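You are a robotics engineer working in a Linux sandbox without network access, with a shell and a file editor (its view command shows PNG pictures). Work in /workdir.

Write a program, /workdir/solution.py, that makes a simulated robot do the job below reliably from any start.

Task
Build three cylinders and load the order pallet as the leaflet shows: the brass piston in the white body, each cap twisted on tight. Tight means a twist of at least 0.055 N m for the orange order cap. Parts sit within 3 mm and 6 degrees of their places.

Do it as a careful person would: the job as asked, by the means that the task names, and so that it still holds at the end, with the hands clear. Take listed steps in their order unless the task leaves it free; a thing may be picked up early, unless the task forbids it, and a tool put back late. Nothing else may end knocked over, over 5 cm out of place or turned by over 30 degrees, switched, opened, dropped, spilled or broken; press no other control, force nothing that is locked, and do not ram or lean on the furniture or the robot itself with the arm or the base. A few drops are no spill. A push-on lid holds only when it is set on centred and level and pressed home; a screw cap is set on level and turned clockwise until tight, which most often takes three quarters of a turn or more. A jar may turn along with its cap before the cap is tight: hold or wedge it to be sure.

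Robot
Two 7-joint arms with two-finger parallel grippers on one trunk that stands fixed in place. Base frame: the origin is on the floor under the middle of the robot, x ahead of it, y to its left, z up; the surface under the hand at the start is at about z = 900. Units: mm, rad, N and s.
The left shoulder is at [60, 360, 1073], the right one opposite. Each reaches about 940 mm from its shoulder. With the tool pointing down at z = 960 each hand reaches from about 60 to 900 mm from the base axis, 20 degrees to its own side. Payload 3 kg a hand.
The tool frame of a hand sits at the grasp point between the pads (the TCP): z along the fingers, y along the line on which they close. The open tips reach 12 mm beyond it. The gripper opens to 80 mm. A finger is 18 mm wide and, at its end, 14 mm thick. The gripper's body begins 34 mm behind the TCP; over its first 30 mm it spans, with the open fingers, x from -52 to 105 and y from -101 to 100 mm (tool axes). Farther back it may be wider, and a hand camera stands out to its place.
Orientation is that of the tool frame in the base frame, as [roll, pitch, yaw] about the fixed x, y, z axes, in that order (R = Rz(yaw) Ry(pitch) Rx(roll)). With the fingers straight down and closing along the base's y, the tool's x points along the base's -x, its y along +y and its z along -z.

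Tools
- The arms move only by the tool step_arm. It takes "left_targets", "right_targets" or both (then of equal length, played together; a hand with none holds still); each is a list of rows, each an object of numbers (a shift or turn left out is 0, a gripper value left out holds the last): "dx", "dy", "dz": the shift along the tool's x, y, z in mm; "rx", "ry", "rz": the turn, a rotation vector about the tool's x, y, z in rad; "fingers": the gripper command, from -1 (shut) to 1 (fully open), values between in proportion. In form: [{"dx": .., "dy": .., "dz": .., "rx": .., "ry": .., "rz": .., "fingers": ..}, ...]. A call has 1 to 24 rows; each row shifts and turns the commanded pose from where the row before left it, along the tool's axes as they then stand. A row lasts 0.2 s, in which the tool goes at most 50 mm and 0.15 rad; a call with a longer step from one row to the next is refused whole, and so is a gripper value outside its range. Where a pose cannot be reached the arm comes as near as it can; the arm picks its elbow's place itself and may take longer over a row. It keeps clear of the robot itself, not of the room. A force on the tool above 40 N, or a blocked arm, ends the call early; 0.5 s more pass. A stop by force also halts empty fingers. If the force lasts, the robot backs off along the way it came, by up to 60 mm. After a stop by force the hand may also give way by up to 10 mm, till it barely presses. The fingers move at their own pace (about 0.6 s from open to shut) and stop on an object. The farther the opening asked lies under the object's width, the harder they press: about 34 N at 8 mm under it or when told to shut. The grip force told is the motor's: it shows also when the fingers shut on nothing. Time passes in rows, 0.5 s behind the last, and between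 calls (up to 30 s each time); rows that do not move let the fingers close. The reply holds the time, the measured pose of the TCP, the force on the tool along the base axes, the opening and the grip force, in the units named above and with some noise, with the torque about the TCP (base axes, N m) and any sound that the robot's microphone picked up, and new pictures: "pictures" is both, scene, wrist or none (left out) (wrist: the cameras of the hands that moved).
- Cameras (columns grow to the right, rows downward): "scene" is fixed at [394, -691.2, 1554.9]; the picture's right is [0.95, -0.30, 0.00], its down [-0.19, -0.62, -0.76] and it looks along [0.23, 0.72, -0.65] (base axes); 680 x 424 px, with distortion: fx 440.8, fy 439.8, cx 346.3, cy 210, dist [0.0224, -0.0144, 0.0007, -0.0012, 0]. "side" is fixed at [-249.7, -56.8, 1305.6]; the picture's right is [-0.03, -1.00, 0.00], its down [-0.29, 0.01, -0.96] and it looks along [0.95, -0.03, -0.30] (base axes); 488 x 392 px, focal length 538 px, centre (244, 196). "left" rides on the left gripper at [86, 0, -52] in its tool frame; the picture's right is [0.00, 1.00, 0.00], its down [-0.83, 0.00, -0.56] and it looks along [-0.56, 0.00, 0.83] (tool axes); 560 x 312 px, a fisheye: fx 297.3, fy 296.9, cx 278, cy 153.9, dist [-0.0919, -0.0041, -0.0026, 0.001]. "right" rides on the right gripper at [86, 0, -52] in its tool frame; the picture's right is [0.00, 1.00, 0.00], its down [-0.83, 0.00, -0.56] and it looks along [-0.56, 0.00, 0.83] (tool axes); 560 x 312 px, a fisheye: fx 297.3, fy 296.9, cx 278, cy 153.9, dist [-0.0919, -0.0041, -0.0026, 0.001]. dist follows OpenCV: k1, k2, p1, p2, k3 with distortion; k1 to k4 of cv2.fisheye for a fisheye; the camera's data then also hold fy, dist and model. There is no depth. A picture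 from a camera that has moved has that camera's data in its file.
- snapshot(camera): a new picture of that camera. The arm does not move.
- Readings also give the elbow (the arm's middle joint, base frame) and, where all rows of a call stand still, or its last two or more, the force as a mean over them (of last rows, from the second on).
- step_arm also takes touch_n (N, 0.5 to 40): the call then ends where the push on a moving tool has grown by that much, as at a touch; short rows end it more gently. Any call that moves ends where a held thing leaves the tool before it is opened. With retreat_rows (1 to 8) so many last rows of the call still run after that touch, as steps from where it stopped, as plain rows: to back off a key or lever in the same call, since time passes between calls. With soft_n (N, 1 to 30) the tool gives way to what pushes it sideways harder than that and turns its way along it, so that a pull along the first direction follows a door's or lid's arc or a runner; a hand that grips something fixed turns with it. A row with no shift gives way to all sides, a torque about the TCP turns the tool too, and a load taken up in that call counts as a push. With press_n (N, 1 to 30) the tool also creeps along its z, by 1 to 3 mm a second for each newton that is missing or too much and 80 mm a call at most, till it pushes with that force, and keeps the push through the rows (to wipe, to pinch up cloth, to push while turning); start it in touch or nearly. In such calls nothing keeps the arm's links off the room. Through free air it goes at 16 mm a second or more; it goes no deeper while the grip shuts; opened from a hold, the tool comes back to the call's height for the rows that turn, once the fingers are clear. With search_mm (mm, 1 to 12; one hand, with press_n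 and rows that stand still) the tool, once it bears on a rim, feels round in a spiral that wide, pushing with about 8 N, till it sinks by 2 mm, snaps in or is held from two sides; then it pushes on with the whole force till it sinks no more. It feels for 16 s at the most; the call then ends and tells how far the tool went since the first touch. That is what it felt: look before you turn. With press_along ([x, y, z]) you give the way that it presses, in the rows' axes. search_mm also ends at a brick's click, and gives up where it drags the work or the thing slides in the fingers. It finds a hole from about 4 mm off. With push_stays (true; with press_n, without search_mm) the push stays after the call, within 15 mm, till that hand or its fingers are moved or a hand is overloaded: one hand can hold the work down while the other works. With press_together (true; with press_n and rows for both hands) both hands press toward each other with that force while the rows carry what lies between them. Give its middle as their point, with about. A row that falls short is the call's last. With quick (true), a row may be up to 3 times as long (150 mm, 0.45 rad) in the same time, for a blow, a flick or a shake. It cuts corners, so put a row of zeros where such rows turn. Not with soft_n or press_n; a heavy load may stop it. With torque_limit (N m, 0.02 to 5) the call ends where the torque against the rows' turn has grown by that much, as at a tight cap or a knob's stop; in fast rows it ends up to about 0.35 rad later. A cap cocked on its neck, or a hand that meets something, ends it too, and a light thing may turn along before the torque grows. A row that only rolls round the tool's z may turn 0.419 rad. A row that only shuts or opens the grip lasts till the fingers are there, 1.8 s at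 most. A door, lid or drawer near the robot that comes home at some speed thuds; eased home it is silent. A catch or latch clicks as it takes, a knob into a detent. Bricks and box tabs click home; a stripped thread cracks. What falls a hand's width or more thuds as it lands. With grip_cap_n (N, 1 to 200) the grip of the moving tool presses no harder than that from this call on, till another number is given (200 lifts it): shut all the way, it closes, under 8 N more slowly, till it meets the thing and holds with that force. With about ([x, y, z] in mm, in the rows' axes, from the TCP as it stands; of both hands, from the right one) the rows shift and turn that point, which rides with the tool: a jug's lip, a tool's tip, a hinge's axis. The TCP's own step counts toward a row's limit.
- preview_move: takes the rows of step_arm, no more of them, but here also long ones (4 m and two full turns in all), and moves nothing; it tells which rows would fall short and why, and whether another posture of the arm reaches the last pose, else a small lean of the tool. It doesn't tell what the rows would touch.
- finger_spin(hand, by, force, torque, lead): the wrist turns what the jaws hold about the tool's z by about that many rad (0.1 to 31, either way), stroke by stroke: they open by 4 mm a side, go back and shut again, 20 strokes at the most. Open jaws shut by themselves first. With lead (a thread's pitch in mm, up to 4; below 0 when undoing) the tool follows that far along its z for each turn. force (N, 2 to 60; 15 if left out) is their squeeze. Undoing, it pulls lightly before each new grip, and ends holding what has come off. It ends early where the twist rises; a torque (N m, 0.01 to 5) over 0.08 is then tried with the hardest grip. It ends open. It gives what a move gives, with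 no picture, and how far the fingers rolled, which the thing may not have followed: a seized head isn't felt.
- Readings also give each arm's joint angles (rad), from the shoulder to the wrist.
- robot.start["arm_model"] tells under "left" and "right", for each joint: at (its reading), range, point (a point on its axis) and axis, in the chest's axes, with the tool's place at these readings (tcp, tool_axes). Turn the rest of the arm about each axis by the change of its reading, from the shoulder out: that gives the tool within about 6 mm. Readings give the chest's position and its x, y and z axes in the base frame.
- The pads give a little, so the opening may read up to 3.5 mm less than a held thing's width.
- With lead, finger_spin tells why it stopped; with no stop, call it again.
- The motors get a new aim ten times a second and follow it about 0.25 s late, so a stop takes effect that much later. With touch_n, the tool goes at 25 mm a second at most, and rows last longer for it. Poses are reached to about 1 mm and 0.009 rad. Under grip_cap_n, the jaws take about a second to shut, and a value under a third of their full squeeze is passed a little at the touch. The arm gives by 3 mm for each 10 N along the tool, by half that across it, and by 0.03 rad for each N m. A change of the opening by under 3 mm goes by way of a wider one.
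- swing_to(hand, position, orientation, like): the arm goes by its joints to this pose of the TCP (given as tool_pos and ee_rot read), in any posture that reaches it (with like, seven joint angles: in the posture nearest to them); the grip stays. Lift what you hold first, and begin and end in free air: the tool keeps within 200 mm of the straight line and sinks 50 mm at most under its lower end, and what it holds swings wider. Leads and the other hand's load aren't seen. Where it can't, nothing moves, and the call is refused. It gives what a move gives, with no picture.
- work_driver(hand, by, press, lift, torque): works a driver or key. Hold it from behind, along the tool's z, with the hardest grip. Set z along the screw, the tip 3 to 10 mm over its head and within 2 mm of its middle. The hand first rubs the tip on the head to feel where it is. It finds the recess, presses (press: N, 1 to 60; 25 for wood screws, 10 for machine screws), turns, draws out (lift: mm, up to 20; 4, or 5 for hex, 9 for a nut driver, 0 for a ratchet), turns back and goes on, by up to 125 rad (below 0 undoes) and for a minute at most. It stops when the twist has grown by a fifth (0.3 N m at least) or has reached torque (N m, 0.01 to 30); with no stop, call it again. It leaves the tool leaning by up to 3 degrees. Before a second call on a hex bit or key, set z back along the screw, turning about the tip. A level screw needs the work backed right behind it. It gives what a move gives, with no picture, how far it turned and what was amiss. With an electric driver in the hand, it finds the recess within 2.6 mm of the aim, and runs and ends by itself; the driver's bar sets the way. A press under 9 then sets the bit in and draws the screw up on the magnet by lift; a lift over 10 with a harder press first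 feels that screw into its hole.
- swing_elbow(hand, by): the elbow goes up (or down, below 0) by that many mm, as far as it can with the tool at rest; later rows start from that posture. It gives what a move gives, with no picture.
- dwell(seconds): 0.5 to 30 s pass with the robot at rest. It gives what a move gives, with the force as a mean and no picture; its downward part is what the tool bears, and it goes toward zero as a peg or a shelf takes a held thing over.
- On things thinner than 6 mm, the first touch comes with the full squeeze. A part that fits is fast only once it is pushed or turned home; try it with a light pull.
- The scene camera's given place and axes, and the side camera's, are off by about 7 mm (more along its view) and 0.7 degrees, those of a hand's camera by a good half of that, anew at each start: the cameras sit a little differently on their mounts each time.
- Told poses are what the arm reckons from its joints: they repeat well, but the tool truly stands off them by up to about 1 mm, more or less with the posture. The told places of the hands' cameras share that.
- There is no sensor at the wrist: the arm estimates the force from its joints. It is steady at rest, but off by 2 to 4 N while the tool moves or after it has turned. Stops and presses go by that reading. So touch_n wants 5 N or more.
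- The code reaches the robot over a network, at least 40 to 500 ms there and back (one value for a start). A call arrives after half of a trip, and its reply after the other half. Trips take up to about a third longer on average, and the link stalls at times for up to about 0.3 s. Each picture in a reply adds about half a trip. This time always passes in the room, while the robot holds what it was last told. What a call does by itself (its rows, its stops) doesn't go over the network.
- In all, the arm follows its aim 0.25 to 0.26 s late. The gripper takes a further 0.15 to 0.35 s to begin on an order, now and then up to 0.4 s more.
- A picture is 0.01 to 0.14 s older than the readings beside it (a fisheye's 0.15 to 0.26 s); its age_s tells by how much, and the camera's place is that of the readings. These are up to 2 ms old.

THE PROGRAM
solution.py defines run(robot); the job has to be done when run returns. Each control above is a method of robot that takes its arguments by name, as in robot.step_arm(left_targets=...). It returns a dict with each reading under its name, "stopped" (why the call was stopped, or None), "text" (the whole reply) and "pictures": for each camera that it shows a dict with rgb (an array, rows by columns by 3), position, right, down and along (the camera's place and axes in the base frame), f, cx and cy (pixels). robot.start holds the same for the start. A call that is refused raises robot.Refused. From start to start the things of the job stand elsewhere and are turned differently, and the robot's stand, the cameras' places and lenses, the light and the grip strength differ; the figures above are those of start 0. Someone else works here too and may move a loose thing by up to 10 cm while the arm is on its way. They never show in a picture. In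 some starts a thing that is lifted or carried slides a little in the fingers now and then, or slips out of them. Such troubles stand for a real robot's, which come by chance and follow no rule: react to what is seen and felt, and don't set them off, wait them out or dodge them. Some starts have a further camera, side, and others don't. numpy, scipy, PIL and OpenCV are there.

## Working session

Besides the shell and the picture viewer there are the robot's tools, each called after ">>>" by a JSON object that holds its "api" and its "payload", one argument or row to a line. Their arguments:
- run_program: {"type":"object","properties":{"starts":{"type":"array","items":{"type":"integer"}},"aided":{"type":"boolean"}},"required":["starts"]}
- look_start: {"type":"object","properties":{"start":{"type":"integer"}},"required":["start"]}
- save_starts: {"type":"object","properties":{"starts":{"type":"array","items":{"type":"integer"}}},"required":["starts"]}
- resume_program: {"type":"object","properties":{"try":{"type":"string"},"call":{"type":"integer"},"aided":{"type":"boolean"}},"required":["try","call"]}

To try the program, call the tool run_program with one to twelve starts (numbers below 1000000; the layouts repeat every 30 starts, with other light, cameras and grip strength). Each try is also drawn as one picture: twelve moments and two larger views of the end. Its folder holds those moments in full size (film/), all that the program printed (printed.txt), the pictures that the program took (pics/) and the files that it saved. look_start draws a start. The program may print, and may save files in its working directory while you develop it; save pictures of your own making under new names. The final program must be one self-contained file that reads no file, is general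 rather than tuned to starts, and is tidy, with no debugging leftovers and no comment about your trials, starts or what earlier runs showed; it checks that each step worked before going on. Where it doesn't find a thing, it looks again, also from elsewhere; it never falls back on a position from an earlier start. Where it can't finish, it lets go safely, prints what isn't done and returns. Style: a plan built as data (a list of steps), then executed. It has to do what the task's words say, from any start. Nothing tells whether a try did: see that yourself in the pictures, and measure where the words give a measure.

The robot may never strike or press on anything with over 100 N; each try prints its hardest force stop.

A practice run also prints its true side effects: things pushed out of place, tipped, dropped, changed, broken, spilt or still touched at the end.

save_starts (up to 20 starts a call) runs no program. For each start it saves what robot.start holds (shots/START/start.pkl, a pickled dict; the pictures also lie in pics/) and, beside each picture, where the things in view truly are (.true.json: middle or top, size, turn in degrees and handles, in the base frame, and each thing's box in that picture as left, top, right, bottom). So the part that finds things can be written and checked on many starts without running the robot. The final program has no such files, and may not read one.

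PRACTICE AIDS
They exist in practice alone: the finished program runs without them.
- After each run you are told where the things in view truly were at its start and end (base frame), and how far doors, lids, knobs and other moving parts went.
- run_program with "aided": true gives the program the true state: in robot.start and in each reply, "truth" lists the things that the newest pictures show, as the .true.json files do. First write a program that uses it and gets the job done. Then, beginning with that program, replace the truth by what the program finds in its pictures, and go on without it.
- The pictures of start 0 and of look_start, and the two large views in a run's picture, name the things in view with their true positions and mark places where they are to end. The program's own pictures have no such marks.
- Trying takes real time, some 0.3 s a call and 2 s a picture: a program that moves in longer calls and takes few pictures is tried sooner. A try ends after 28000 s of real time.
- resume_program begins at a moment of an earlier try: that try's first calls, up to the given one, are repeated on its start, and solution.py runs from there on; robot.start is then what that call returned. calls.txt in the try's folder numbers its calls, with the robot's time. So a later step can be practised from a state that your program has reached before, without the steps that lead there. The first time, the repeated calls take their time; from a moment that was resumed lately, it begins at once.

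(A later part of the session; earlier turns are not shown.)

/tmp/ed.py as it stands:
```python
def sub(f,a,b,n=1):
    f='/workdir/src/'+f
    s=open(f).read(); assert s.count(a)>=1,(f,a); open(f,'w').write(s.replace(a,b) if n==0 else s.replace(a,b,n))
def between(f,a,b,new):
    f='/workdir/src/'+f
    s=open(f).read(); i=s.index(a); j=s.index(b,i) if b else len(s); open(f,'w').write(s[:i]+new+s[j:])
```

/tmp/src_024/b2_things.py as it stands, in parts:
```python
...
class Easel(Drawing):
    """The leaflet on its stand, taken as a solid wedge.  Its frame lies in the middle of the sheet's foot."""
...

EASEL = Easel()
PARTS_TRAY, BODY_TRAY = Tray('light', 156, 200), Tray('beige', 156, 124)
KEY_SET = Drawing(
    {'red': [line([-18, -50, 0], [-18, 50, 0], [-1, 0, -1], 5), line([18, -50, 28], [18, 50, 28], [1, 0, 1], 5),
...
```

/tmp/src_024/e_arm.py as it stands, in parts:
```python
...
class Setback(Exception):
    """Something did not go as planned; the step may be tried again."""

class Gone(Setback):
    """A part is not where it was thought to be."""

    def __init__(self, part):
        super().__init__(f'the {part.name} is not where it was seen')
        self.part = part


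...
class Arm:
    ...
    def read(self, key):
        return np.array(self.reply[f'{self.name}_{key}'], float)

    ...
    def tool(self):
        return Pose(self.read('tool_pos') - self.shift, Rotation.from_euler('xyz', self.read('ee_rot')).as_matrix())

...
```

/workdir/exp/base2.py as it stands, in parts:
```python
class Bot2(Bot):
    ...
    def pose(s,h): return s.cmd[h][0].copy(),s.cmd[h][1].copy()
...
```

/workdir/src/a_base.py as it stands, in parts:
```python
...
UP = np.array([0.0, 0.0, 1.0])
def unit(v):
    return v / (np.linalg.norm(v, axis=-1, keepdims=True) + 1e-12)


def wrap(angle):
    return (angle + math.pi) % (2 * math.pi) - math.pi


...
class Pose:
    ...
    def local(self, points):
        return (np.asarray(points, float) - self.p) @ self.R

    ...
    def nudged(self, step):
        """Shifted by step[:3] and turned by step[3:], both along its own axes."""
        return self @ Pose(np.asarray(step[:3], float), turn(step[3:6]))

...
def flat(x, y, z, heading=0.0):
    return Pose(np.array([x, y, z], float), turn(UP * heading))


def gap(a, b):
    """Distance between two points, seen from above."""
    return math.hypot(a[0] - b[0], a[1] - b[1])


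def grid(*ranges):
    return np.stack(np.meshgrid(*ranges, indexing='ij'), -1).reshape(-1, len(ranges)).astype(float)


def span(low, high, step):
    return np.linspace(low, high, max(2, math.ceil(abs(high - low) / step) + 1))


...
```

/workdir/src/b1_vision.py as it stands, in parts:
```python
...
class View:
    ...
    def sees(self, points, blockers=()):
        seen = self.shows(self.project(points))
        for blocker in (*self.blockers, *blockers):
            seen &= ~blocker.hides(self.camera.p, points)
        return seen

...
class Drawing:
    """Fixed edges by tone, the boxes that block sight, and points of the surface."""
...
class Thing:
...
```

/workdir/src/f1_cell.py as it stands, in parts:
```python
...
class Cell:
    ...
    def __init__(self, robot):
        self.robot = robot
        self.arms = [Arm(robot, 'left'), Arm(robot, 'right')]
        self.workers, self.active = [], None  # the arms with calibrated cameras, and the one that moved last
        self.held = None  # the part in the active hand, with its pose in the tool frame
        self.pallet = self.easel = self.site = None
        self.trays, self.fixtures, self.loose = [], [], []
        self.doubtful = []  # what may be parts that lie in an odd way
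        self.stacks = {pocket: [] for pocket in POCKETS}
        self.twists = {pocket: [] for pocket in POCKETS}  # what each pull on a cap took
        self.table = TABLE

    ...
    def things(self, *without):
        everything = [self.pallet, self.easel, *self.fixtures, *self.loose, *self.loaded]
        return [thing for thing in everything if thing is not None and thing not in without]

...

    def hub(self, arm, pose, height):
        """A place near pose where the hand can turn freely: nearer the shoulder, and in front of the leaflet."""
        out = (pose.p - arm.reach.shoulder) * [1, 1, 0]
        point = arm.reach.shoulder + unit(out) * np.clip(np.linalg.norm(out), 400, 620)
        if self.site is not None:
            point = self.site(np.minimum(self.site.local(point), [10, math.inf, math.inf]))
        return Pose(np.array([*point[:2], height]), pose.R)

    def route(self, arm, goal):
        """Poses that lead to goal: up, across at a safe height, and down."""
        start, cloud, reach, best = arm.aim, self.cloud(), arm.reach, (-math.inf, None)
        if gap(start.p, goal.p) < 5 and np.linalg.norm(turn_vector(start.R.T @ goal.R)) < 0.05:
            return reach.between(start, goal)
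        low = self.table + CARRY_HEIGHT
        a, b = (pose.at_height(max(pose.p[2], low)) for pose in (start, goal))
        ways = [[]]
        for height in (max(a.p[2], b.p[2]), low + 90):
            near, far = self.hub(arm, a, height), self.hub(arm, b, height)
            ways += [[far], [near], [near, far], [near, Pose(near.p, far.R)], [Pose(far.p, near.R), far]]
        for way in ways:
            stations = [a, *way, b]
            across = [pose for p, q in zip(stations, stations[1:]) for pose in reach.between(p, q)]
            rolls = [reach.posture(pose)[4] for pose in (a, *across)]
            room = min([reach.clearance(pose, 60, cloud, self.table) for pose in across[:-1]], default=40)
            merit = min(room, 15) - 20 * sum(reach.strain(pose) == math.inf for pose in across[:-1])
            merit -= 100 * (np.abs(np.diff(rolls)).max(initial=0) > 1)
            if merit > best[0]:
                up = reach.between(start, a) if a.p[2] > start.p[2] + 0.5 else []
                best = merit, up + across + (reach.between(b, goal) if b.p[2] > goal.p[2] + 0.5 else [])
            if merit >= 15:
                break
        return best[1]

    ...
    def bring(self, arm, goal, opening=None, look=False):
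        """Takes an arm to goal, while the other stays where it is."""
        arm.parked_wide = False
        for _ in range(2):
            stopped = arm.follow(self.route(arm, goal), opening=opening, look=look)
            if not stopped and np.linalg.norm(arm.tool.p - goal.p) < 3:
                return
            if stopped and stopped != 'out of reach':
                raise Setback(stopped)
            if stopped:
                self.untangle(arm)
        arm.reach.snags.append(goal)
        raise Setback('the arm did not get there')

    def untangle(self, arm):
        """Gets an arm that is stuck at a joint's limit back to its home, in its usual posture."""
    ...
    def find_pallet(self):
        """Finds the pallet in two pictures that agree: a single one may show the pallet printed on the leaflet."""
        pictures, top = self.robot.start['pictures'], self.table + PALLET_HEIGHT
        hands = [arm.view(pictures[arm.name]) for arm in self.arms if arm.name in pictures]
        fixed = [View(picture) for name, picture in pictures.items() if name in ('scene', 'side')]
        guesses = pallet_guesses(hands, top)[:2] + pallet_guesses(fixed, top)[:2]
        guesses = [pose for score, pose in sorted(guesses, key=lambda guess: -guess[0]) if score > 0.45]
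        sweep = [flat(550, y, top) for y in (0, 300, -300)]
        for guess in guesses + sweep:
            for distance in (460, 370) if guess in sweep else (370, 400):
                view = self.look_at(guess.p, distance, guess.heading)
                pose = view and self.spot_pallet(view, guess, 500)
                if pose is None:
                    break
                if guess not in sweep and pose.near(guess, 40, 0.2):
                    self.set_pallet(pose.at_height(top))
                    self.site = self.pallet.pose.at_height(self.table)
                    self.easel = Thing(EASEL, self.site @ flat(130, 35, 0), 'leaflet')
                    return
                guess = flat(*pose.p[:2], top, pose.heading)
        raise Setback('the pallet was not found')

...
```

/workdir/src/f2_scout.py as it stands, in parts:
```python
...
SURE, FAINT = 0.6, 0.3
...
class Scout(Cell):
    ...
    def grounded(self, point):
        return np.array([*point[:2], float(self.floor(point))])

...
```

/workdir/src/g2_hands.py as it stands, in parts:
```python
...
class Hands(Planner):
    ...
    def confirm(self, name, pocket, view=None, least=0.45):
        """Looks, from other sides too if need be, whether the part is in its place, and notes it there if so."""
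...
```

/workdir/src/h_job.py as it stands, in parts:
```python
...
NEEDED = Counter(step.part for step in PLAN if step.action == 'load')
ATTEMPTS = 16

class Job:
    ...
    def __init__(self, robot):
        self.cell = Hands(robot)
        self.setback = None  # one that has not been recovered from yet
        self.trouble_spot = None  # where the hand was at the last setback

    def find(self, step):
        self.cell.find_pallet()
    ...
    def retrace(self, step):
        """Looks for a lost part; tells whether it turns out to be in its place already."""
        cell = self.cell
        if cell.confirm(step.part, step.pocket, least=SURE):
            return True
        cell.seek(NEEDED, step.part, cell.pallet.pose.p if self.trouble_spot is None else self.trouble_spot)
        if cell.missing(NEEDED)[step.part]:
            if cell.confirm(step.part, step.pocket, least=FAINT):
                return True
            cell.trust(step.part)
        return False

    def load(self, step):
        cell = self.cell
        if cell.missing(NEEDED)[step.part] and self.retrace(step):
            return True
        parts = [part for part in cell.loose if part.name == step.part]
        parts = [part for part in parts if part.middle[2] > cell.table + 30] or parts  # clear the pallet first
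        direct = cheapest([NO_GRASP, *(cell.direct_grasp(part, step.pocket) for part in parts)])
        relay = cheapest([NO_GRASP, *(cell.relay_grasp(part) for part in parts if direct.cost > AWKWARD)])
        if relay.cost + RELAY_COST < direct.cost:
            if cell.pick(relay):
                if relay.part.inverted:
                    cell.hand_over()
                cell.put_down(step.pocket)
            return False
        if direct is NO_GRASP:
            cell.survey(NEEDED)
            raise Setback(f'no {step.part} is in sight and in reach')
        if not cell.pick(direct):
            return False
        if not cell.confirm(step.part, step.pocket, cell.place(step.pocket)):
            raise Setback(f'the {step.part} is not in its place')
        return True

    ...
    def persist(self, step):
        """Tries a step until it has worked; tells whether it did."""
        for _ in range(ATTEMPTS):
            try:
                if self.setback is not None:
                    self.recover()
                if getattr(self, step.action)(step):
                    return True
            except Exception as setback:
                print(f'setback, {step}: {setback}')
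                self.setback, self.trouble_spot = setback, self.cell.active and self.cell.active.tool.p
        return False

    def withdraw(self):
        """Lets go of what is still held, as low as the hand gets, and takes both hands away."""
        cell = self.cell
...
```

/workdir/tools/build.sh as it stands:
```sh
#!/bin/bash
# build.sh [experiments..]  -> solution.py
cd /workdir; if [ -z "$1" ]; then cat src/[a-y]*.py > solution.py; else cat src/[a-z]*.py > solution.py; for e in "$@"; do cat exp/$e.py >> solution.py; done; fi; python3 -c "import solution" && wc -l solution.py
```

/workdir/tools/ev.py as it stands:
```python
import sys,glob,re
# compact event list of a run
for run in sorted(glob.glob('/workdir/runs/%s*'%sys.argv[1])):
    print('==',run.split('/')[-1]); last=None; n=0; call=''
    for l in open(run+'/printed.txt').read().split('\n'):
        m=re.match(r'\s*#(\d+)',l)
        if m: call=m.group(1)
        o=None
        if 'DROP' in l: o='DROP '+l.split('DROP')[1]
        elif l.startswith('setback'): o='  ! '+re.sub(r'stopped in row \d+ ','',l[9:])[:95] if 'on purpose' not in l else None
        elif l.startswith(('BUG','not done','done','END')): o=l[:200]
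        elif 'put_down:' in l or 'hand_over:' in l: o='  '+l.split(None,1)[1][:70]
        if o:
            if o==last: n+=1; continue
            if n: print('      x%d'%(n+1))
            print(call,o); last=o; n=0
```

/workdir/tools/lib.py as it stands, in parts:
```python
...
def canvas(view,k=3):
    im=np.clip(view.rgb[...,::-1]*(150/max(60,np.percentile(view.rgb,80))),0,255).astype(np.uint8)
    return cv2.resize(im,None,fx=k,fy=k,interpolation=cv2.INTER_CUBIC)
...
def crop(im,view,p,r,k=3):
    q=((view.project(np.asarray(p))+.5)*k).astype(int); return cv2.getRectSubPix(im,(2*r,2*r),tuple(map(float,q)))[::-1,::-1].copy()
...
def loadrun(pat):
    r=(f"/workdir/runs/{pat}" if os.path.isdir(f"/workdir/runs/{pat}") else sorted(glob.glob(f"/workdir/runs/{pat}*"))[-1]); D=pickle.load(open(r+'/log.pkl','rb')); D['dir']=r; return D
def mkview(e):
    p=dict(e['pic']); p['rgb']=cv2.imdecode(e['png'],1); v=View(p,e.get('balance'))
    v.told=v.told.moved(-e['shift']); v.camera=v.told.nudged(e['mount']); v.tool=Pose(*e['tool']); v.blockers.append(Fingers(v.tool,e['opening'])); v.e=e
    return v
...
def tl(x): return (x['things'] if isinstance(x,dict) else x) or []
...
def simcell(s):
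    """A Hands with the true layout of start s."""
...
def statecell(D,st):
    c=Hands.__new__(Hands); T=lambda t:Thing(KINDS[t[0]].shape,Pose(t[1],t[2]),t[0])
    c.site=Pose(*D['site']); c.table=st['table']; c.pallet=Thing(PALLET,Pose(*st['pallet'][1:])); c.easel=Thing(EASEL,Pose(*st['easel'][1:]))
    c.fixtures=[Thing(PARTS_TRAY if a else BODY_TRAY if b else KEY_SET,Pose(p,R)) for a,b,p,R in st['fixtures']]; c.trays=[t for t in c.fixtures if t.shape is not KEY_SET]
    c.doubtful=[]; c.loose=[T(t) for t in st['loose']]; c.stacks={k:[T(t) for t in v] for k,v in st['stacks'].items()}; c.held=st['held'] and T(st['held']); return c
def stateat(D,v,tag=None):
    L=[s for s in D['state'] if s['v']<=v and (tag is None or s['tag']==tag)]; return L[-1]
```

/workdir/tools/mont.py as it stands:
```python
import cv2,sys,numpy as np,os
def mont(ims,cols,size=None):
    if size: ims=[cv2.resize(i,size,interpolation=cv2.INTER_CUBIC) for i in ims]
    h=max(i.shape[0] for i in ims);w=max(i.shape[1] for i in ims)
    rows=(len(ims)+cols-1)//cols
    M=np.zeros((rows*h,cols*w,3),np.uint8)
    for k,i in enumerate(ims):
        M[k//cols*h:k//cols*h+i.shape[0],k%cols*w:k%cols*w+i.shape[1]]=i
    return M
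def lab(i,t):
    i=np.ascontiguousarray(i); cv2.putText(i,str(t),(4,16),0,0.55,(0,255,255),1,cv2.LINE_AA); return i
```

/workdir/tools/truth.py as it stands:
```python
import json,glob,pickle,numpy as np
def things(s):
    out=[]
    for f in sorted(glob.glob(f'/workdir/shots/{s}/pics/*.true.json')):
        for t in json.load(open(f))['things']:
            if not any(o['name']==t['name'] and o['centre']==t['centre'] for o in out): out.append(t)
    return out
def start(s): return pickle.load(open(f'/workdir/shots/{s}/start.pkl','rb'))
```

```bash
cd /workdir; cp -r src /tmp/src_026; python3 - <<'E'
exec(open('tools/lib.py').read())
for s in range(30):
    c=simcell(s); print(s,c.site.local(c.easel.pose.p)[:2],round(math.degrees(wrap(c.easel.pose.heading-c.site.heading)),1),end=' | ')
E
python3 tools/ev.py 026_start2 | head -120
```

```text
0 [142.5   9.9] 0.0 | 1 [136.85  33.94] 0.0 | 2 [139.5  40. ] 0.0 | 3 [139.5  40. ] 0.0 | 4 [136.14  34.65] 0.0 | 5 [140.4   31.55] 1.0 | 6 [139.5  40. ] 0.0 | 7 [142.52  37.04] -1.0 | 8 [139.5  40. ] 0.0 | 9 [137.55  57.28] 0.0 | 10 [139.5  40. ] 0.0 | 11 [148.16  18.38] 0.0 | 12 [136.85  33.94] 0.0 | 13 [136.14  34.65] 0.0 | 14 [136.14  34.65] 0.0 | 15 [135.43  33.94] 0.0 | 16 [139.5  40. ] 0.0 | 17 [139.5  40. ] 0.0 | 18 [136.14  34.65] 0.0 | 19 [146.05  44.82] -1.0 | 20 [139.5  40. ] 0.0 | 21 [139.5  40. ] 0.0 | 22 [142.5   50.91] 0.0 | 23 [139.5  40. ] 0.0 | 24 [139.5  40. ] 0.0 | 25 [142.5   26.87] 0.0 | 26 [136.14  33.23] 0.0 | 27 [139.5  40. ] 0.0 | 28 [136.14  34.65] 0.0 | 29 [141.79  26.16] 0.0 | == 026_start2
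28 DROP  spring at [  42.85 -158.41   77.1 ]
39 DROP  cap at [  40.93 -178.12   44.3 ]
50 DROP  blue body at [  9.29  34.26 104.4 ]
75   ! load the white body (white pocket): the white body is not where it was seen
118 DROP  red piston at [  69.25 -133.81  105.3 ]
185   ! load the red piston (green pocket): no red piston is in sight and in reach
      x16
376 DROP  spring at [ 27.99 -42.07 104.4 ]
395   put_down: [('spring', 1.0, 40, -256)]
418 DROP  spring at [-33.34 -60.31 105.  ]
449 DROP  cap at [ -1.71 -42.09 105.  ]
503 DROP  cap at [   7.8  -171.75  166.2 ]
512   ! load the cap (white pocket): the cap is not where it was seen
      x2
589 DROP  data carrier at [-11.69  79.97 105.2 ]
614 not done: load the red piston (green pocket); load the spring (green pocket); load the cap (green pocket); tighten the cap (green pocket); inspect the cap (green pocket)
614 END t 1527.4 617
== 026_start24
90 DROP  red piston at [ 106.46 -279.22  105.  ]
155 DROP  spring at [-31.98  20.56 105.2 ]
189 DROP  spring at [  0.52   0.46 104.9 ]
221 DROP  spring at [ 0.12  0.57 93.4 ]
252 DROP  cap at [  3.07 -41.73 105.7 ]
307 DROP  cap at [ -70.1  -104.13  105.8 ]
336   ! load the cap (white pocket): (left hand): the force on the tool passed its limit at 51 N (the r
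347   ! load the cap (white pocket): (left hand): the force on the tool passed its limit at 49 N (the r
357   ! load the cap (white pocket): (left hand): the force on the tool passed its limit at 40 N (the r
      x2
376   ! load the cap (white pocket): (left hand): the force on the tool passed its limit at 44 N (the r
386   ! load the cap (white pocket): (left hand): the force on the tool passed its limit at 40 N (the r
396   ! load the cap (white pocket): (left hand): the force on the tool passed its limit at 50 N (the r
404   ! load the cap (white pocket): (left hand): the force on the tool passed its limit at 40 N (the r
      x2
423   ! load the cap (white pocket): (left hand): the force on the tool passed its limit at 42 N (the r
431   ! load the cap (white pocket): (left hand): the force on the tool passed its limit at 40 N (the r
      x4
463   ! load the cap (white pocket): (left hand): the force on the tool passed its limit at 49 N (the r
473   ! load the cap (green pocket): (left hand): the force on the tool passed its limit at 48 N (the r
483   ! load the cap (green pocket): (left hand): the force on the tool passed its limit at 40 N (the r
      x2
502   ! load the cap (green pocket): (left hand): the force on the tool passed its limit at 45 N (the r
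513   ! load the cap (green pocket): (left hand): the force on the tool passed its limit at 41 N (the r
521   ! load the cap (green pocket): (left hand): the force on the tool passed its limit at 40 N (the r
      x10
627   ! load the cap (green pocket): the arm did not get there
639 DROP  data carrier at [-13.11  79.92 104.4 ]
663 not done: load the cap (white pocket); tighten the cap (white pocket); load the cap (green pocket); tighten the cap (green pocket); inspect the cap (white pocket); inspect the cap (green pocket)
663 END t 1701.0 667
== 026_start25
44 DROP  blue body at [-116.04   90.95  104.3 ]
96   ! load the blue body (blue pocket): no blue body is in sight and in reach
      x9
554   ! load the blue body (blue pocket): the arm did not get there
609   ! load the blue body (blue pocket): no blue body is in sight and in reach
      x5
831 DROP  white body at [  3.06 118.96 105.2 ]
864 DROP  green body at [-71.76 108.86 104.8 ]
906   put_down: [('green body', 0.77, 3, -216, 'L89')]
918   put_down: [('green body', 0.96, -15, 176, 'L180')]
933   hand_over: right w39.4 held [ 0.18  1.4  31.88] ax [ 0.23 -5.72] sh0.0
940   put_down: [('green body', 0.89, -1, -214)]
1008 DROP  spring at [ -1.48  -1.31 105.5 ]
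1041 DROP  cap at [  77.66 -169.41  105.3 ]
1099 DROP  cap at [  48.11 -102.84  105.5 ]
1137   ! tighten the cap (green pocket): the arm did not get there
1146   ! tighten the cap (green pocket): there is no cap on the body
      x15
1650   ! load the data carrier (carrier pocket): the data carrier is not where it was seen
1697   ! load the data carrier (carrier pocket): no data carrier is in sight and in reach
      x15
2024 not done: load the blue body (blue pocket); load the red piston (blue pocket); load the spring (blue pocket); load the cap (blue pocket); tighten the cap (blue pocket); tighten the cap (green pocket);
2024 END t 6032.2 2028
== 026_start28
46   put_down: [('blue body', 0.85, 0, -255)]
114 DROP  brass piston at [-93.13 -63.75 104.7 ]
135   ! load the brass piston (white pocket): no brass piston is in sight and in reach
      x15
267   ! load the red piston (green pocket): the red piston is not where it was seen
295 DROP  spring at [  74.65 -177.88  105.3 ]
329 DROP  spring at [-1.    1.42 92.3 ]
452 DROP  data carrier at [ 22.71 105.4  104.3 ]
479 not done: load the brass piston (white pocket); load the spring (white pocket); load the cap (white pocket); tighten the cap (white pocket); inspect the cap (white pocket)
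479 END t 1498.3 482
== 026_start29
19   ! calibrate the cameras: the arm did not get there
53 DROP  blue body at [ -1.53  40.76 104.9 ]
114 DROP  red piston at [  0.19  -0.54 104.5 ]
146 DROP  brass piston at [  45.94 -256.47  179.7 ]
161   ! load the brass piston (white pocket): (left hand): the held thing left the tool; the commanded 
170   ! load the brass piston (white pocket): the brass piston is not where it was seen
      x2
192   ! load the brass piston (white pocket): (right hand): the held thing left the tool; the commanded
268 DROP  spring at [ -14.32 -111.76  105.9 ]
322   ! load the spring (green pocket): no spring is in sight and in reach
      x16
468 DROP  cap at [ -37.43 -116.6   105.  ]
494   ! load the cap (blue pocket): (left hand): the force on the tool passed its limit at 43 N (the re
508   ! load the cap (blue pocket): (left hand): the force on the tool passed its limit at 40 N (the re
      x7
571   ! load the cap (blue pocket): (left hand): the force on the tool passed its limit at 43 N (the re
581   ! load the cap (blue pocket): (left hand): the force on the tool passed its limit at 40 N (the re
      x5
627   ! load the cap (blue pocket): (left hand): the force on the tool passed its limit at 46 N (the re
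637   ! load the cap (white pocket): (left hand): the force on the tool passed its limit at 42 N (the r
647   ! load the cap (white pocket): (left hand): the force on the tool passed its limit at 40 N (the r
      x3
677   ! load the cap (white pocket): (left hand): the force on the tool passed its limit at 46 N (the r
688   ! load the cap (white pocket): (left hand): the force on the tool passed its limit at 49 N (the r
699   ! load the cap (white pocket): (left hand): the force on the tool passed its limit at 40 N (the r
      x10
817 not done: load the spring (green pocket); load the cap (blue pocket); tighten the cap (blue pocket); load the cap (white pocket); tighten the cap (white pocket); load the cap (green pocket); tighten t
817 END t 2352.6 821
```

```bash
cd /workdir; python3 - <<'E'
exec(open('tools/ed.py').read())
sub('b2_things.py',"EASEL = Easel()\n","EASEL = Easel()\nWALL = Drawing({}, [], grid(span(-160, 360, 20), [0], span(0, 400, 20)))  # beyond the table's left end\n")
sub('f1_cell.py',"self.pallet = self.easel = self.site = None","self.pallet = self.easel = self.wall = self.site = None")
sub('f1_cell.py',"[self.pallet, self.easel, *self.fixtures,","[self.pallet, self.easel, self.wall, *self.fixtures,")
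sub('f1_cell.py',"""                    self.easel = Thing(EASEL, self.site @ flat(130, 35, 0), 'leaflet')
""","""                    self.easel = Thing(EASEL, self.site @ flat(130, 35, 0))
                    self.wall = Thing(WALL, self.site @ flat(0, 450, 0))
""")
sub('f1_cell.py',"""            if stopped and stopped != 'out of reach':
                raise Setback(stopped)
            if stopped:
                self.untangle(arm)
        arm.reach.snags.append(goal)
        raise Setback('the arm did not get there')
""","""            if stopped == 'out of reach':
                self.untangle(arm)
            elif stopped:
                break
        arm.reach.snags.append(goal)
        raise Setback(stopped or 'the arm did not get there')
""")
E
grep -n "snags" src/*.py; python3 - <<'E'
exec(open('/workdir/tools/lib.py').read())
# where do carried parts go?  (site u of the TCP while gripping) in the batch 024
for r in sorted(glob.glob('/workdir/runs/024_*')):
    D=loadrun(os.path.basename(r)); site=Pose(*D['site']); out=[]; tot=0; bad=0
    prev={}
    for n,k,e in D['log']:
        for h in ('left','right'):
            if n=='step_arm' and h+'_targets' in k and h in prev and prev[h][1]>10 and 4<prev[h][2]:
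                P=prev[h][0]
                for row in k[h+'_targets']:
                    P=P.nudged([row.get(a,0) for a in ('dx','dy','dz','rx','ry','rz')]); u=site.local(P.p)[0]; tot+=1; bad+=u<-85
            if h+'_tool_pos' in e: prev[h]=(Pose(np.array(e[h+'_tool_pos'],float),Rotation.from_euler('xyz',e[h+'_ee_rot']).as_matrix()),e[h+'_grip_force'],e[h+'_gripper_width'])
    print(os.path.basename(r),tot,bad)
E
```

```text
src/c_reach.py:35:        self.snags = []  # poses that have led to trouble
src/c_reach.py:65:        snags = sum(gap(snag.p, tool.p) < 20 and np.linalg.norm(snag.R - tool.R) < 0.5 for snag in self.snags)
src/c_reach.py:66:        return max(0, 1 - slack / 24) + max(0, 1 - spare / 0.35) + 3 * snags
src/f1_cell.py:90:        arm.reach.snags.append(goal)
src/g2_hands.py:62:            arm.reach.snags.append(part.pose @ grasp.grip)
024_start11 853 5
024_start13 950 5
024_start14 1037 21
024_start17 938 0
024_start18 896 2
024_start20 898 3
024_start21 961 4
024_start22 1104 2
024_start4 907 7
024_start5 1214 3
024_start6 945 9
024_start9 1080 5
```

```bash
cd /workdir; python3 - <<'E'
exec(open('tools/ed.py').read())
between('f1_cell.py',"    def hub(","    def route(",'''    def hub(self, arm, pose, height, front):
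        """A place near pose where the hand can turn freely: nearer the shoulder, between front and the leaflet."""
        out = (pose.p - arm.reach.shoulder) * [1, 1, 0]
        point = arm.reach.shoulder + unit(out) * np.clip(np.linalg.norm(out), 400, 620)
        if self.site is not None:
            x, y, _ = self.site.local(point)
            point = self.site([np.clip(x, front, 10), y, 0])
        return Pose(np.array([*point[:2], height]), pose.R)

''')
sub('f1_cell.py',"""        ways = [[]]
        for height in (max(a.p[2], b.p[2]), low + 90):
            near, far = self.hub(arm, a, height), self.hub(arm, b, height)
""","""        ways, fronts = [[]], (-45, -math.inf) if self.held else (-math.inf,)  # a load should stay over the table
        for height, front in product((max(a.p[2], b.p[2]), low + 90), fronts):
            near, far = self.hub(arm, a, height, front), self.hub(arm, b, height, front)
""")
sub('e_arm.py','''class Gone(Setback):''','''class Lost(Setback):
    """A search of the whole table has brought nothing."""


class Gone(Setback):''')
sub('h_job.py',"raise Setback(f'no {step.part} is in sight and in reach')","raise Lost(f'no {step.part} is in sight and in reach')")
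sub('h_job.py',"ATTEMPTS = 16","ATTEMPTS, SEARCHES = 16, 3")
sub('h_job.py','''        for _ in range(ATTEMPTS):
            try:''','''        searches = 0
        for _ in range(ATTEMPTS):
            try:''')
sub('h_job.py','''self.cell.active and self.cell.active.tool.p
''','''self.cell.active and self.cell.active.tool.p
                searches += isinstance(setback, Lost)
                if searches == SEARCHES:
                    break
''')
sub('h_job.py','''            if cell.confirm(step.part, step.pocket, least=FAINT):
                return True
''','''            place = step.part, step.pocket
            if place not in self.assumed and cell.confirm(*place, least=FAINT):
                self.assumed.add(place)
                return True
''')
sub('h_job.py','''        self.trouble_spot = None  # where the hand was at the last setback
''','''        self.trouble_spot = None  # where the hand was at the last setback
        self.assumed = set()  # parts taken to be in their pockets on faint evidence; that is done only once
''')
E
tools/build.sh; tools/log.sh 026_start2 112 200 | cut -c1-260 | head -60
```

```text
2054 solution.py
#112   measure: v52 0.96 [477.75 231.81 900.7 ] lean 0  T red [477, 232] y152 t0 z[900, 921]
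#114   feel_down: short -0.4 err [-0.12 -0.1 ] F [ 0.7  0.6 -0.9]
#115   pick: w6.6 held [ 0.12  0.   25.5 ] ax [ 0.11 -0.32] sh0.00
#118 DROP red piston at [  69.25 -133.81  105.3 ]
#118   gauge raised dropped on purpose
#118   place raised dropped on purpose
setback, load the red piston (blue pocket): dropped on purpose
#122   measure_mouth: v54 pallet [358.21 465.26] -0.09 sh1.00 body [0.08 0.42] sh0.93 h0 p-0.15
#122   evidence: v54 red piston blue 0.00
#123   measure_mouth: v55 pallet [359.17 465.71] -0.07 sh1.00 body [0.02 0.49] sh0.92 h51 p-0.15
#123   evidence: v55 red piston blue 0.00
#124   measure_mouth: v56 pallet [357.22 465.5 ] -0.16 sh0.95 body [0.22 0.32] sh0.92 h-51 p-0.14
#124   evidence: v56 red piston blue 0.00
#126   measure: v58 0.57 [407.62 347.72 915.18] lean 110  T red [408, 357] y172 t96 z[902, 924]
#126   verify: False [('red piston', 0.57, 51, -107, 'L109')]
#135   measure: v67 0.57 [398.29 279.58 904.6 ] lean 0  T orange [396, 281] y127 t18 z[900, 925]
#135   verify: False [('cap', 0.57, 40, -185)]
#149   survey: [('spring', 0.98, -95, -151), ('cap', 0.96, 179, -252), ('cap', 0.96, -10, -204), ('red piston', 0.96, -92, -2), ('brass piston', 0.96, 77, -280), ('spring
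#149   seek: [('red piston', 0.82, 50, -109, 'L109')]
#149 t358 pick> left red piston at [-92.88  -2.3    0.  ] cost 1.8 h0 p-0.20 open 21
#150   measure: v82 0.96 [265.62 465.05 900.7 ] lean 0  T red [265, 466] y158 t0 z[900, 921]
#151   measure: v83 0.96 [265.58 465.32 900.7 ] lean 0  T red [265, 466] y158 t0 z[900, 921]
#153   feel_down: short 0.0 err [-0.41  0.37] F [ 1.2 -0.9 -0.6]
#154   pick: w6.6 held [-2.37  0.   25.75] ax [11.44 -0.03] sh0.00
#156   feel_down: short -0.5 err [-0.43 -0.11] F [-0.2 -0.1  0.7]
#157   feel_down: short 5.9 err [ 0.95 -0.34] F [ 0.3 -0.4  0.5]
#158   feel_down: short 5.9 err [1.34 0.16] F [-0.9 -0.4  0.1]
#159   gauge: v84 aside 0.3 held [-2.57  0.25 25.6 ] ax [11.44 -0.03] sh0.92 w6.6
#160   measure_mouth: v85 pallet [358.09 465.41] -0.01 sh1.00 body [-0.06  0.41] sh0.90 h0 p-0.20
#161   feel_down: short -0.7 err [-0.27  0.7 ] F [-0.1  0.7  0.8]
#162   feel_down: short 0.8 err [0.38 0.33] F [ 0.8 -0.1  2.8]
#164   place: v86 T blue [325, 409] y163 t0 z[934, 959] | red [325, 410] y156 t0 z[937, 958]
#164   measure_mouth: v86 pallet [358.15 465.07] -0.03 sh1.00 body [-0.07  0.72] sh0.93 h0 p-0.20
#164   evidence: v86 red piston blue 1.00
#164 t388 pick> left brass piston at [  77.62 -280.79    3.9 ] cost 0.0 h0 p-0.00 open 21
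#165   measure: v87 0.96 [435.02 186.48 904.6 ] lean 0  T brass [435, 187] y-102 t0 z[904, 925]
#166   measure: v88 0.95 [434.75 186.8  904.6 ] lean 0  T brass [435, 187] y-102 t0 z[904, 925]
#168   feel_down: short -0.2 err [-0.05 -0.34] F [-1.  -1.1  2.8]
#169   pick: w6.6 held [ 0.05  0.   25.7 ] ax [ 0.   -0.09] sh0.00
#171   feel_down: short -0.2 err [-0.31 -0.31] F [0.8 1.7 1. ]
#172   feel_down: short 6.0 err [-0.36 -0.22] F [ 0.  -1.2  0.2]
#173   feel_down: short 6.1 err [0.44 0.28] F [-0.1  0.   0.3]
#174   gauge: v89 aside 0.3 held [-0.05  0.31 25.8 ] ax [ 0.   -0.09] sh1.00 w6.6
#175   measure_mouth: v90 pallet [358.19 465.9 ] -0.10 sh0.95 body [-0.18 -0.07] sh0.94 h0 p-0.01
#176   feel_down: short -0.8 err [-0.17  0.55] F [-0.2 -0.5  0.6]
#177   feel_down: short 0.1 err [ 0.11 -0.08] F [-0.4 -1.8 -0.5]
#179   place: v91 T white [391, 409] y-103 t0 z[934, 957] | brass [391, 409] y-103 t0 z[937, 958]
#179   measure_mouth: v91 pallet [357.87 465.49] -0.13 sh0.98 body [0.19 0.11] sh0.93 h0 p0.00
#179   evidence: v91 brass piston white 1.00
#185   survey: [('spring', 0.99, -95, -151), ('cap', 0.96, 180, -252), ('cap', 0.96, -10, -204), ('spring', 0.95, 115, -166), ('data carrier', 0.93, -30, 197), ('spring',
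setback, load the red piston (green pocket): no red piston is in sight and in reach
#194   survey: [('spring', 0.98, -95, -151), ('cap', 0.96, -10, -204), ('cap', 0.96, 179, -252), ('spring', 0.96, 115, -166), ('data carrier', 0.94, -30, 197), ('spring',
setback, load the red piston (green pocket): no red piston is in sight and in reach
```

```bash
cd /workdir; cat tools/mont.py; for r in 026_start28 026_start29 026_start25; do echo $r; grep -n "verify:" runs/$r/printed.txt | awk '{$1="";print}' | sort | uniq -c | sort -rn | head -8; done; grep -n "measure:" runs/026_start28/printed.txt | grep -i "brass" | head -5;  grep -n "measure:" runs/026_start29/printed.txt | grep -i "black" | sed -n 1,14p
```

```text
import cv2,sys,numpy as np,os
def mont(ims,cols,size=None):
    if size: ims=[cv2.resize(i,size,interpolation=cv2.INTER_CUBIC) for i in ims]
    h=max(i.shape[0] for i in ims);w=max(i.shape[1] for i in ims)
    rows=(len(ims)+cols-1)//cols
    M=np.zeros((rows*h,cols*w,3),np.uint8)
    for k,i in enumerate(ims):
        M[k//cols*h:k//cols*h+i.shape[0],k%cols*w:k%cols*w+i.shape[1]]=i
    return M
def lab(i,t):
    i=np.ascontiguousarray(i); cv2.putText(i,str(t),(4,16),0,0.55,(0,255,255),1,cv2.LINE_AA); return i
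026_start28
      1  verify: True [('spring', 0.97, 67, -157)]
      1  verify: True [('red piston', 0.96, 14, -192)]
      1  verify: True [('data carrier', 0.96, 22, 138)]
      1  verify: False [('spring', 0.46, 30, 85)]
      1  verify: False [('spring', 0.37, 71, -296)]
      1  verify: False [('spring', 0.35, -95, -337)]
      1  verify: False [('spring', 0.33, -97, -336)]
026_start29
      1  verify: True [('red piston', 0.96, 2, 0)]
      1  verify: True [('brass piston', 0.96, -6, -246)]
      1  verify: True [('brass piston', 0.96, -22, -258)]
      1  verify: True [('brass piston', 0.82, -16, -264, 'L103')]
      1  verify: True [('brass piston', 0.78, -18, -267, 'L103')]
      1  verify: True [('blue body', 0.92, -1, -6)]
      1  verify: False [('spring', 0.54, 81, -281)]
      1  verify: False [('spring', 0.54, 50, -96, 'L89')]
026_start25
      1  verify: True [('white body', 0.79, 5, 168)]
      1  verify: True [('spring', 0.99, 0, 0)]
      1  verify: True [('cap', 0.96, 65, -136)]
      1  verify: False [('green body', 0.31, -97, 61, 'L180')]
      1  verify: False [('data carrier', 0.93, 124, 316)]
75:#107   measure: v48 0.96 [508.1  -78.59 900.1 ] lean 0  T brass [506, -79] y4 t0 z[900, 921]
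76:#108   measure: v49 0.96 [508.   -78.68 900.1 ] lean 0  T brass [506, -79] y4 t0 z[900, 921]
140:#170   measure: v78 0.24 [ 380.91 -237.14  904.6 ] lean 0  T brass [381, -240] y176 t103 z[899, 922] | black [364, -232] y-94 t0 z[904, 918]
143:#175   measure: v81 0.78 [ 380.5  -232.11  913.23] lean 104  T brass [381, -240] y176 t103 z[899, 922] | black [364, -232] y-94 t0 z[904, 918]
147:#177   measure: v82 0.78 [ 381.61 -231.31  913.23] lean 104  T brass [381, -240] y176 t103 z[899, 922] | black [364, -232] y-94 t0 z[904, 918]
150:#178   measure: v83 0.70 [ 381.49 -231.32  913.23] lean 104  T brass [381, -240] y176 t103 z[899, 922] | black [364, -232] y-94 t0 z[904, 918]
151:#179   measure: v84 0.71 [ 381.6  -231.83  913.23] lean 104  T brass [381, -240] y176 t103 z[899, 922] | black [364, -232] y-94 t0 z[904, 918]
155:#186   measure: v87 0.82 [ 383.59 -231.17  913.23] lean 104  T brass [384, -241] y176 t103 z[899, 922] | black [366, -232] y-94 t0 z[904, 918]
159:#187   measure: v88 0.71 [ 384.19 -232.12  913.23] lean 104  T brass [384, -241] y176 t103 z[899, 922] | black [366, -232] y-94 t0 z[904, 918]
160:#188   measure: v89 0.68 [ 383.85 -231.97  913.23] lean 104  T brass [384, -241] y176 t103 z[899, 922] | black [366, -232] y-94 t0 z[904, 918]
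172:#201   measure: v95 0.96 [ 382.78 -232.89  904.6 ] lean 0  T brass [384, -231] y167 t0 z[904, 925] | black [367, -231] y-94 t0 z[904, 918]
176:#202   measure: v96 0.93 [ 384.19 -232.8   904.6 ] lean 0  T brass [384, -231] y167 t0 z[904, 925] | black [367, -231] y-94 t0 z[904, 918]
177:#203   measure: v97 0.96 [ 383.98 -232.73  904.6 ] lean 0  T brass [384, -231] y167 t0 z[904, 925] | black [367, -231] y-94 t0 z[904, 918]
216:#245   measure: v108 0.99 [500.03 -16.65 900.7 ] lean 0  T black [501, -15] y-4 t0 z[900, 914]
217:#246   measure: v109 0.99 [499.93 -16.44 900.7 ] lean 0  T black [501, -15] y-4 t0 z[900, 914]
231:#261   measure: v113 1.00 [ 366.03 -231.22  904.6 ] lean 0  T black [367, -231] y-94 t0 z[904, 918]
```

```bash
cd /workdir; cat > tools/cases.py <<'E'
exec(open('/workdir/tools/lib.py').read())
CASES=[('026_start2','red piston',(50,-109),57,76),('026_start2','cap',(40,-185),57,76),('026_start28','brass piston',(-71,-15),50,70),
       ('026_start29','spring',(81,-281),135,165),('026_start25','cap',None,755,775),('026_start29','cap',None,255,275)]
def views_of(D,p,a,b,c,n=4):
    V=[]
    for i in range(a,min(b,len(D['views']))):
        v=mkview(D['views'][i]); v.i=i
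        if v.sees(p[None]+8*UP,c.things(*c.loose))[0]: V.append(v)
    return sorted(V,key=lambda v:np.linalg.norm(v.camera.p-p))[:n]
E
python3 - <<'E'
exec(open('/workdir/tools/cases.py').read())
for run,i in (('026_start25',761),('026_start29',261)):
    D=loadrun(run); site=Pose(*D['site'])
    for t in tl(D['views'][i]['truth']):
        if t['size'][0]<45 and t['tilt']>5: print(run,t['name'],site.local(t['centre'])[:2],t['tilt'],t['foot_top_z'])
for run,i in (('026_start29',150),('026_start28',55),('026_start2',58),('026_start2',67)):
    D=loadrun(run); site=Pose(*D['site'])
    for j in range(i-6,i+6):
      for t in tl(D['views'][j]['truth']):
        if t['size'][0]<45 and t['tilt']>5: print(run,j,t['name'],site.local(t['centre'])[:2],t['tilt'],t['foot_top_z'])
E
```

```text
026_start25 blue order body [-274.4    86.32] 90 [-2.0, 42.0]
026_start25 orange order cap [ 18.91 -39.16] 56 [932.0, 982.0]
026_start29 black order spring [  79.96 -279.43] 90 [901.0, 922.0]
026_start29 orange order cap [-12.08 -60.28] 56 [938.0, 977.0]
026_start29 144 black order spring [  79.96 -279.43] 90 [901.0, 922.0]
026_start29 145 black order spring [  79.96 -279.43] 90 [901.0, 922.0]
026_start29 146 black order spring [  79.96 -279.43] 90 [901.0, 922.0]
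026_start29 147 black order spring [  79.96 -279.43] 90 [901.0, 922.0]
026_start29 148 black order spring [  79.96 -279.43] 90 [901.0, 922.0]
026_start29 149 black order spring [  79.96 -279.43] 90 [901.0, 922.0]
026_start29 150 black order spring [  79.96 -279.43] 90 [901.0, 922.0]
026_start29 151 black order spring [  79.96 -279.43] 90 [901.0, 922.0]
026_start29 152 black order spring [  79.96 -279.43] 90 [901.0, 922.0]
026_start29 153 black order spring [  79.96 -279.43] 90 [901.0, 922.0]
026_start29 154 black order spring [  79.96 -279.43] 90 [901.0, 922.0]
026_start29 155 black order spring [  79.96 -279.43] 90 [901.0, 922.0]
026_start28 50 brass order piston [-71.39 -16.35] 103 [895.0, 918.0]
026_start28 51 brass order piston [-71.39 -16.35] 103 [895.0, 918.0]
026_start28 52 brass order piston [-71.39 -16.35] 103 [895.0, 918.0]
026_start28 53 brass order piston [-71.39 -16.35] 103 [895.0, 918.0]
026_start28 54 brass order piston [-71.39 -16.35] 103 [895.0, 918.0]
026_start28 55 brass order piston [-71.39 -16.35] 103 [895.0, 918.0]
026_start28 56 brass order piston [-71.39 -16.35] 103 [895.0, 918.0]
026_start28 57 brass order piston [-71.39 -16.35] 103 [895.0, 918.0]
026_start28 58 brass order piston [-71.39 -16.35] 103 [895.0, 918.0]
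026_start28 59 brass order piston [-71.39 -16.35] 103 [895.0, 918.0]
026_start28 60 brass order piston [-71.39 -16.35] 103 [895.0, 918.0]
026_start2 52 orange order cap [  38.53 -178.23] 30 [898.0, 933.0]
026_start2 53 red order piston [  50.25 -109.18] 96 [902.0, 924.0]
026_start2 53 orange order cap [  38.56 -185.23] 18 [900.0, 925.0]
026_start2 54 red order piston [  50.25 -109.18] 96 [902.0, 924.0]
026_start2 54 orange order cap [  38.56 -185.23] 18 [900.0, 925.0]
026_start2 55 red order piston [  50.25 -109.18] 96 [902.0, 924.0]
026_start2 55 orange order cap [  38.56 -185.23] 18 [900.0, 925.0]
026_start2 56 red order piston [  50.25 -109.18] 96 [902.0, 924.0]
026_start2 56 orange order cap [  38.56 -185.23] 18 [900.0, 925.0]
026_start2 57 red order piston [  50.25 -109.18] 96 [902.0, 924.0]
026_start2 57 orange order cap [  38.56 -185.23] 18 [900.0, 925.0]
026_start2 58 red order piston [  50.25 -109.18] 96 [902.0, 924.0]
026_start2 58 orange order cap [  38.56 -185.23] 18 [900.0, 925.0]
026_start2 59 red order piston [  50.25 -109.18] 96 [902.0, 924.0]
026_start2 59 orange order cap [  38.56 -185.23] 18 [900.0, 925.0]
026_start2 60 red order piston [  50.25 -109.18] 96 [902.0, 924.0]
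026_start2 60 orange order cap [  38.56 -185.23] 18 [900.0, 925.0]
026_start2 61 red order piston [  50.25 -109.18] 96 [902.0, 924.0]
026_start2 61 orange order cap [  38.56 -185.23] 18 [900.0, 925.0]
026_start2 62 red order piston [  50.25 -109.18] 96 [902.0, 924.0]
026_start2 62 orange order cap [  38.56 -185.23] 18 [900.0, 925.0]
026_start2 63 red order piston [  50.25 -109.18] 96 [902.0, 924.0]
026_start2 63 orange order cap [  38.56 -185.23] 18 [900.0, 925.0]
026_start2 61 red order piston [  50.25 -109.18] 96 [902.0, 924.0]
026_start2 61 orange order cap [  38.56 -185.23] 18 [900.0, 925.0]
026_start2 62 red order piston [  50.25 -109.18] 96 [902.0, 924.0]
026_start2 62 orange order cap [  38.56 -185.23] 18 [900.0, 925.0]
026_start2 63 red order piston [  50.25 -109.18] 96 [902.0, 924.0]
026_start2 63 orange order cap [  38.56 -185.23] 18 [900.0, 925.0]
026_start2 64 red order piston [  50.25 -109.18] 96 [902.0, 924.0]
026_start2 64 orange order cap [  38.56 -185.23] 18 [900.0, 925.0]
026_start2 65 red order piston [  50.25 -109.18] 96 [902.0, 924.0]
026_start2 65 orange order cap [  38.56 -185.23] 18 [900.0, 925.0]
026_start2 66 red order piston [  50.25 -109.18] 96 [902.0, 924.0]
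026_start2 66 orange order cap [  38.56 -185.23] 18 [900.0, 925.0]
026_start2 67 red order piston [  50.25 -109.18] 96 [902.0, 924.0]
026_start2 67 orange order cap [  38.56 -185.23] 18 [900.0, 925.0]
026_start2 68 red order piston [  50.25 -109.18] 96 [902.0, 924.0]
026_start2 68 orange order cap [  38.56 -185.23] 18 [900.0, 925.0]
026_start2 69 red order piston [  50.25 -109.18] 96 [902.0, 924.0]
026_start2 69 orange order cap [  38.56 -185.23] 18 [900.0, 925.0]
026_start2 70 red order piston [  50.25 -109.18] 96 [902.0, 924.0]
026_start2 70 orange order cap [  38.56 -185.23] 18 [900.0, 925.0]
026_start2 71 red order piston [  50.25 -109.18] 96 [902.0, 924.0]
026_start2 71 orange order cap [  38.56 -185.23] 18 [900.0, 925.0]
026_start2 72 red order piston [  50.25 -109.18] 96 [902.0, 924.0]
026_start2 72 orange order cap [  38.56 -185.23] 18 [900.0, 925.0]
```

```bash
cd /workdir; cat > tools/cases.py <<'E'
exec(open('/workdir/tools/lib.py').read())
CASES=[('026_start2','red piston',(50,-109),53,80),('026_start2','cap',(38.5,-185),53,80),('026_start28','brass piston',(-71,-16),50,70),
       ('026_start29','spring',(80,-279),135,165),('026_start25','cap',(19,-39),755,775),('026_start29','cap',(-12,-60),255,275)]
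def case(k,n=4):
    run,name,uv,a,b=CASES[k]; D=loadrun(run); c=statecell(D,stateat(D,a+8)); c.wall=None
    p=c.grounded(c.site([*uv,0])); c.loose=[t for t in c.loose if gap(t.middle,p)>10]
    V=[]
    for i in range(a,min(b,len(D['views']))):
        v=mkview(D['views'][i]); v.i=i
        if v.sees(p[None]+12*UP,c.things(*c.loose))[0]: V.append(v)
    return D,c,name,p,sorted(V,key=lambda v:np.linalg.norm(v.camera.p-p))[:n]
E
python3 - <<'E'
exec(open('/workdir/tools/cases.py').read())
ims=[]
for k in range(6):
    D,c,name,p,V=case(k,5)
    row=[lab(crop(canvas(v),v,p+8*UP,130),'%d v%d d%d'%(k,v.i,np.linalg.norm(v.camera.p-p))) for v in V]
    ims+=row+[np.zeros((260,260,3),np.uint8)]*(5-len(row))
cv2.imwrite('/workdir/pics/odd.png',mont(ims,5))
E
```

```text
(no output)
```

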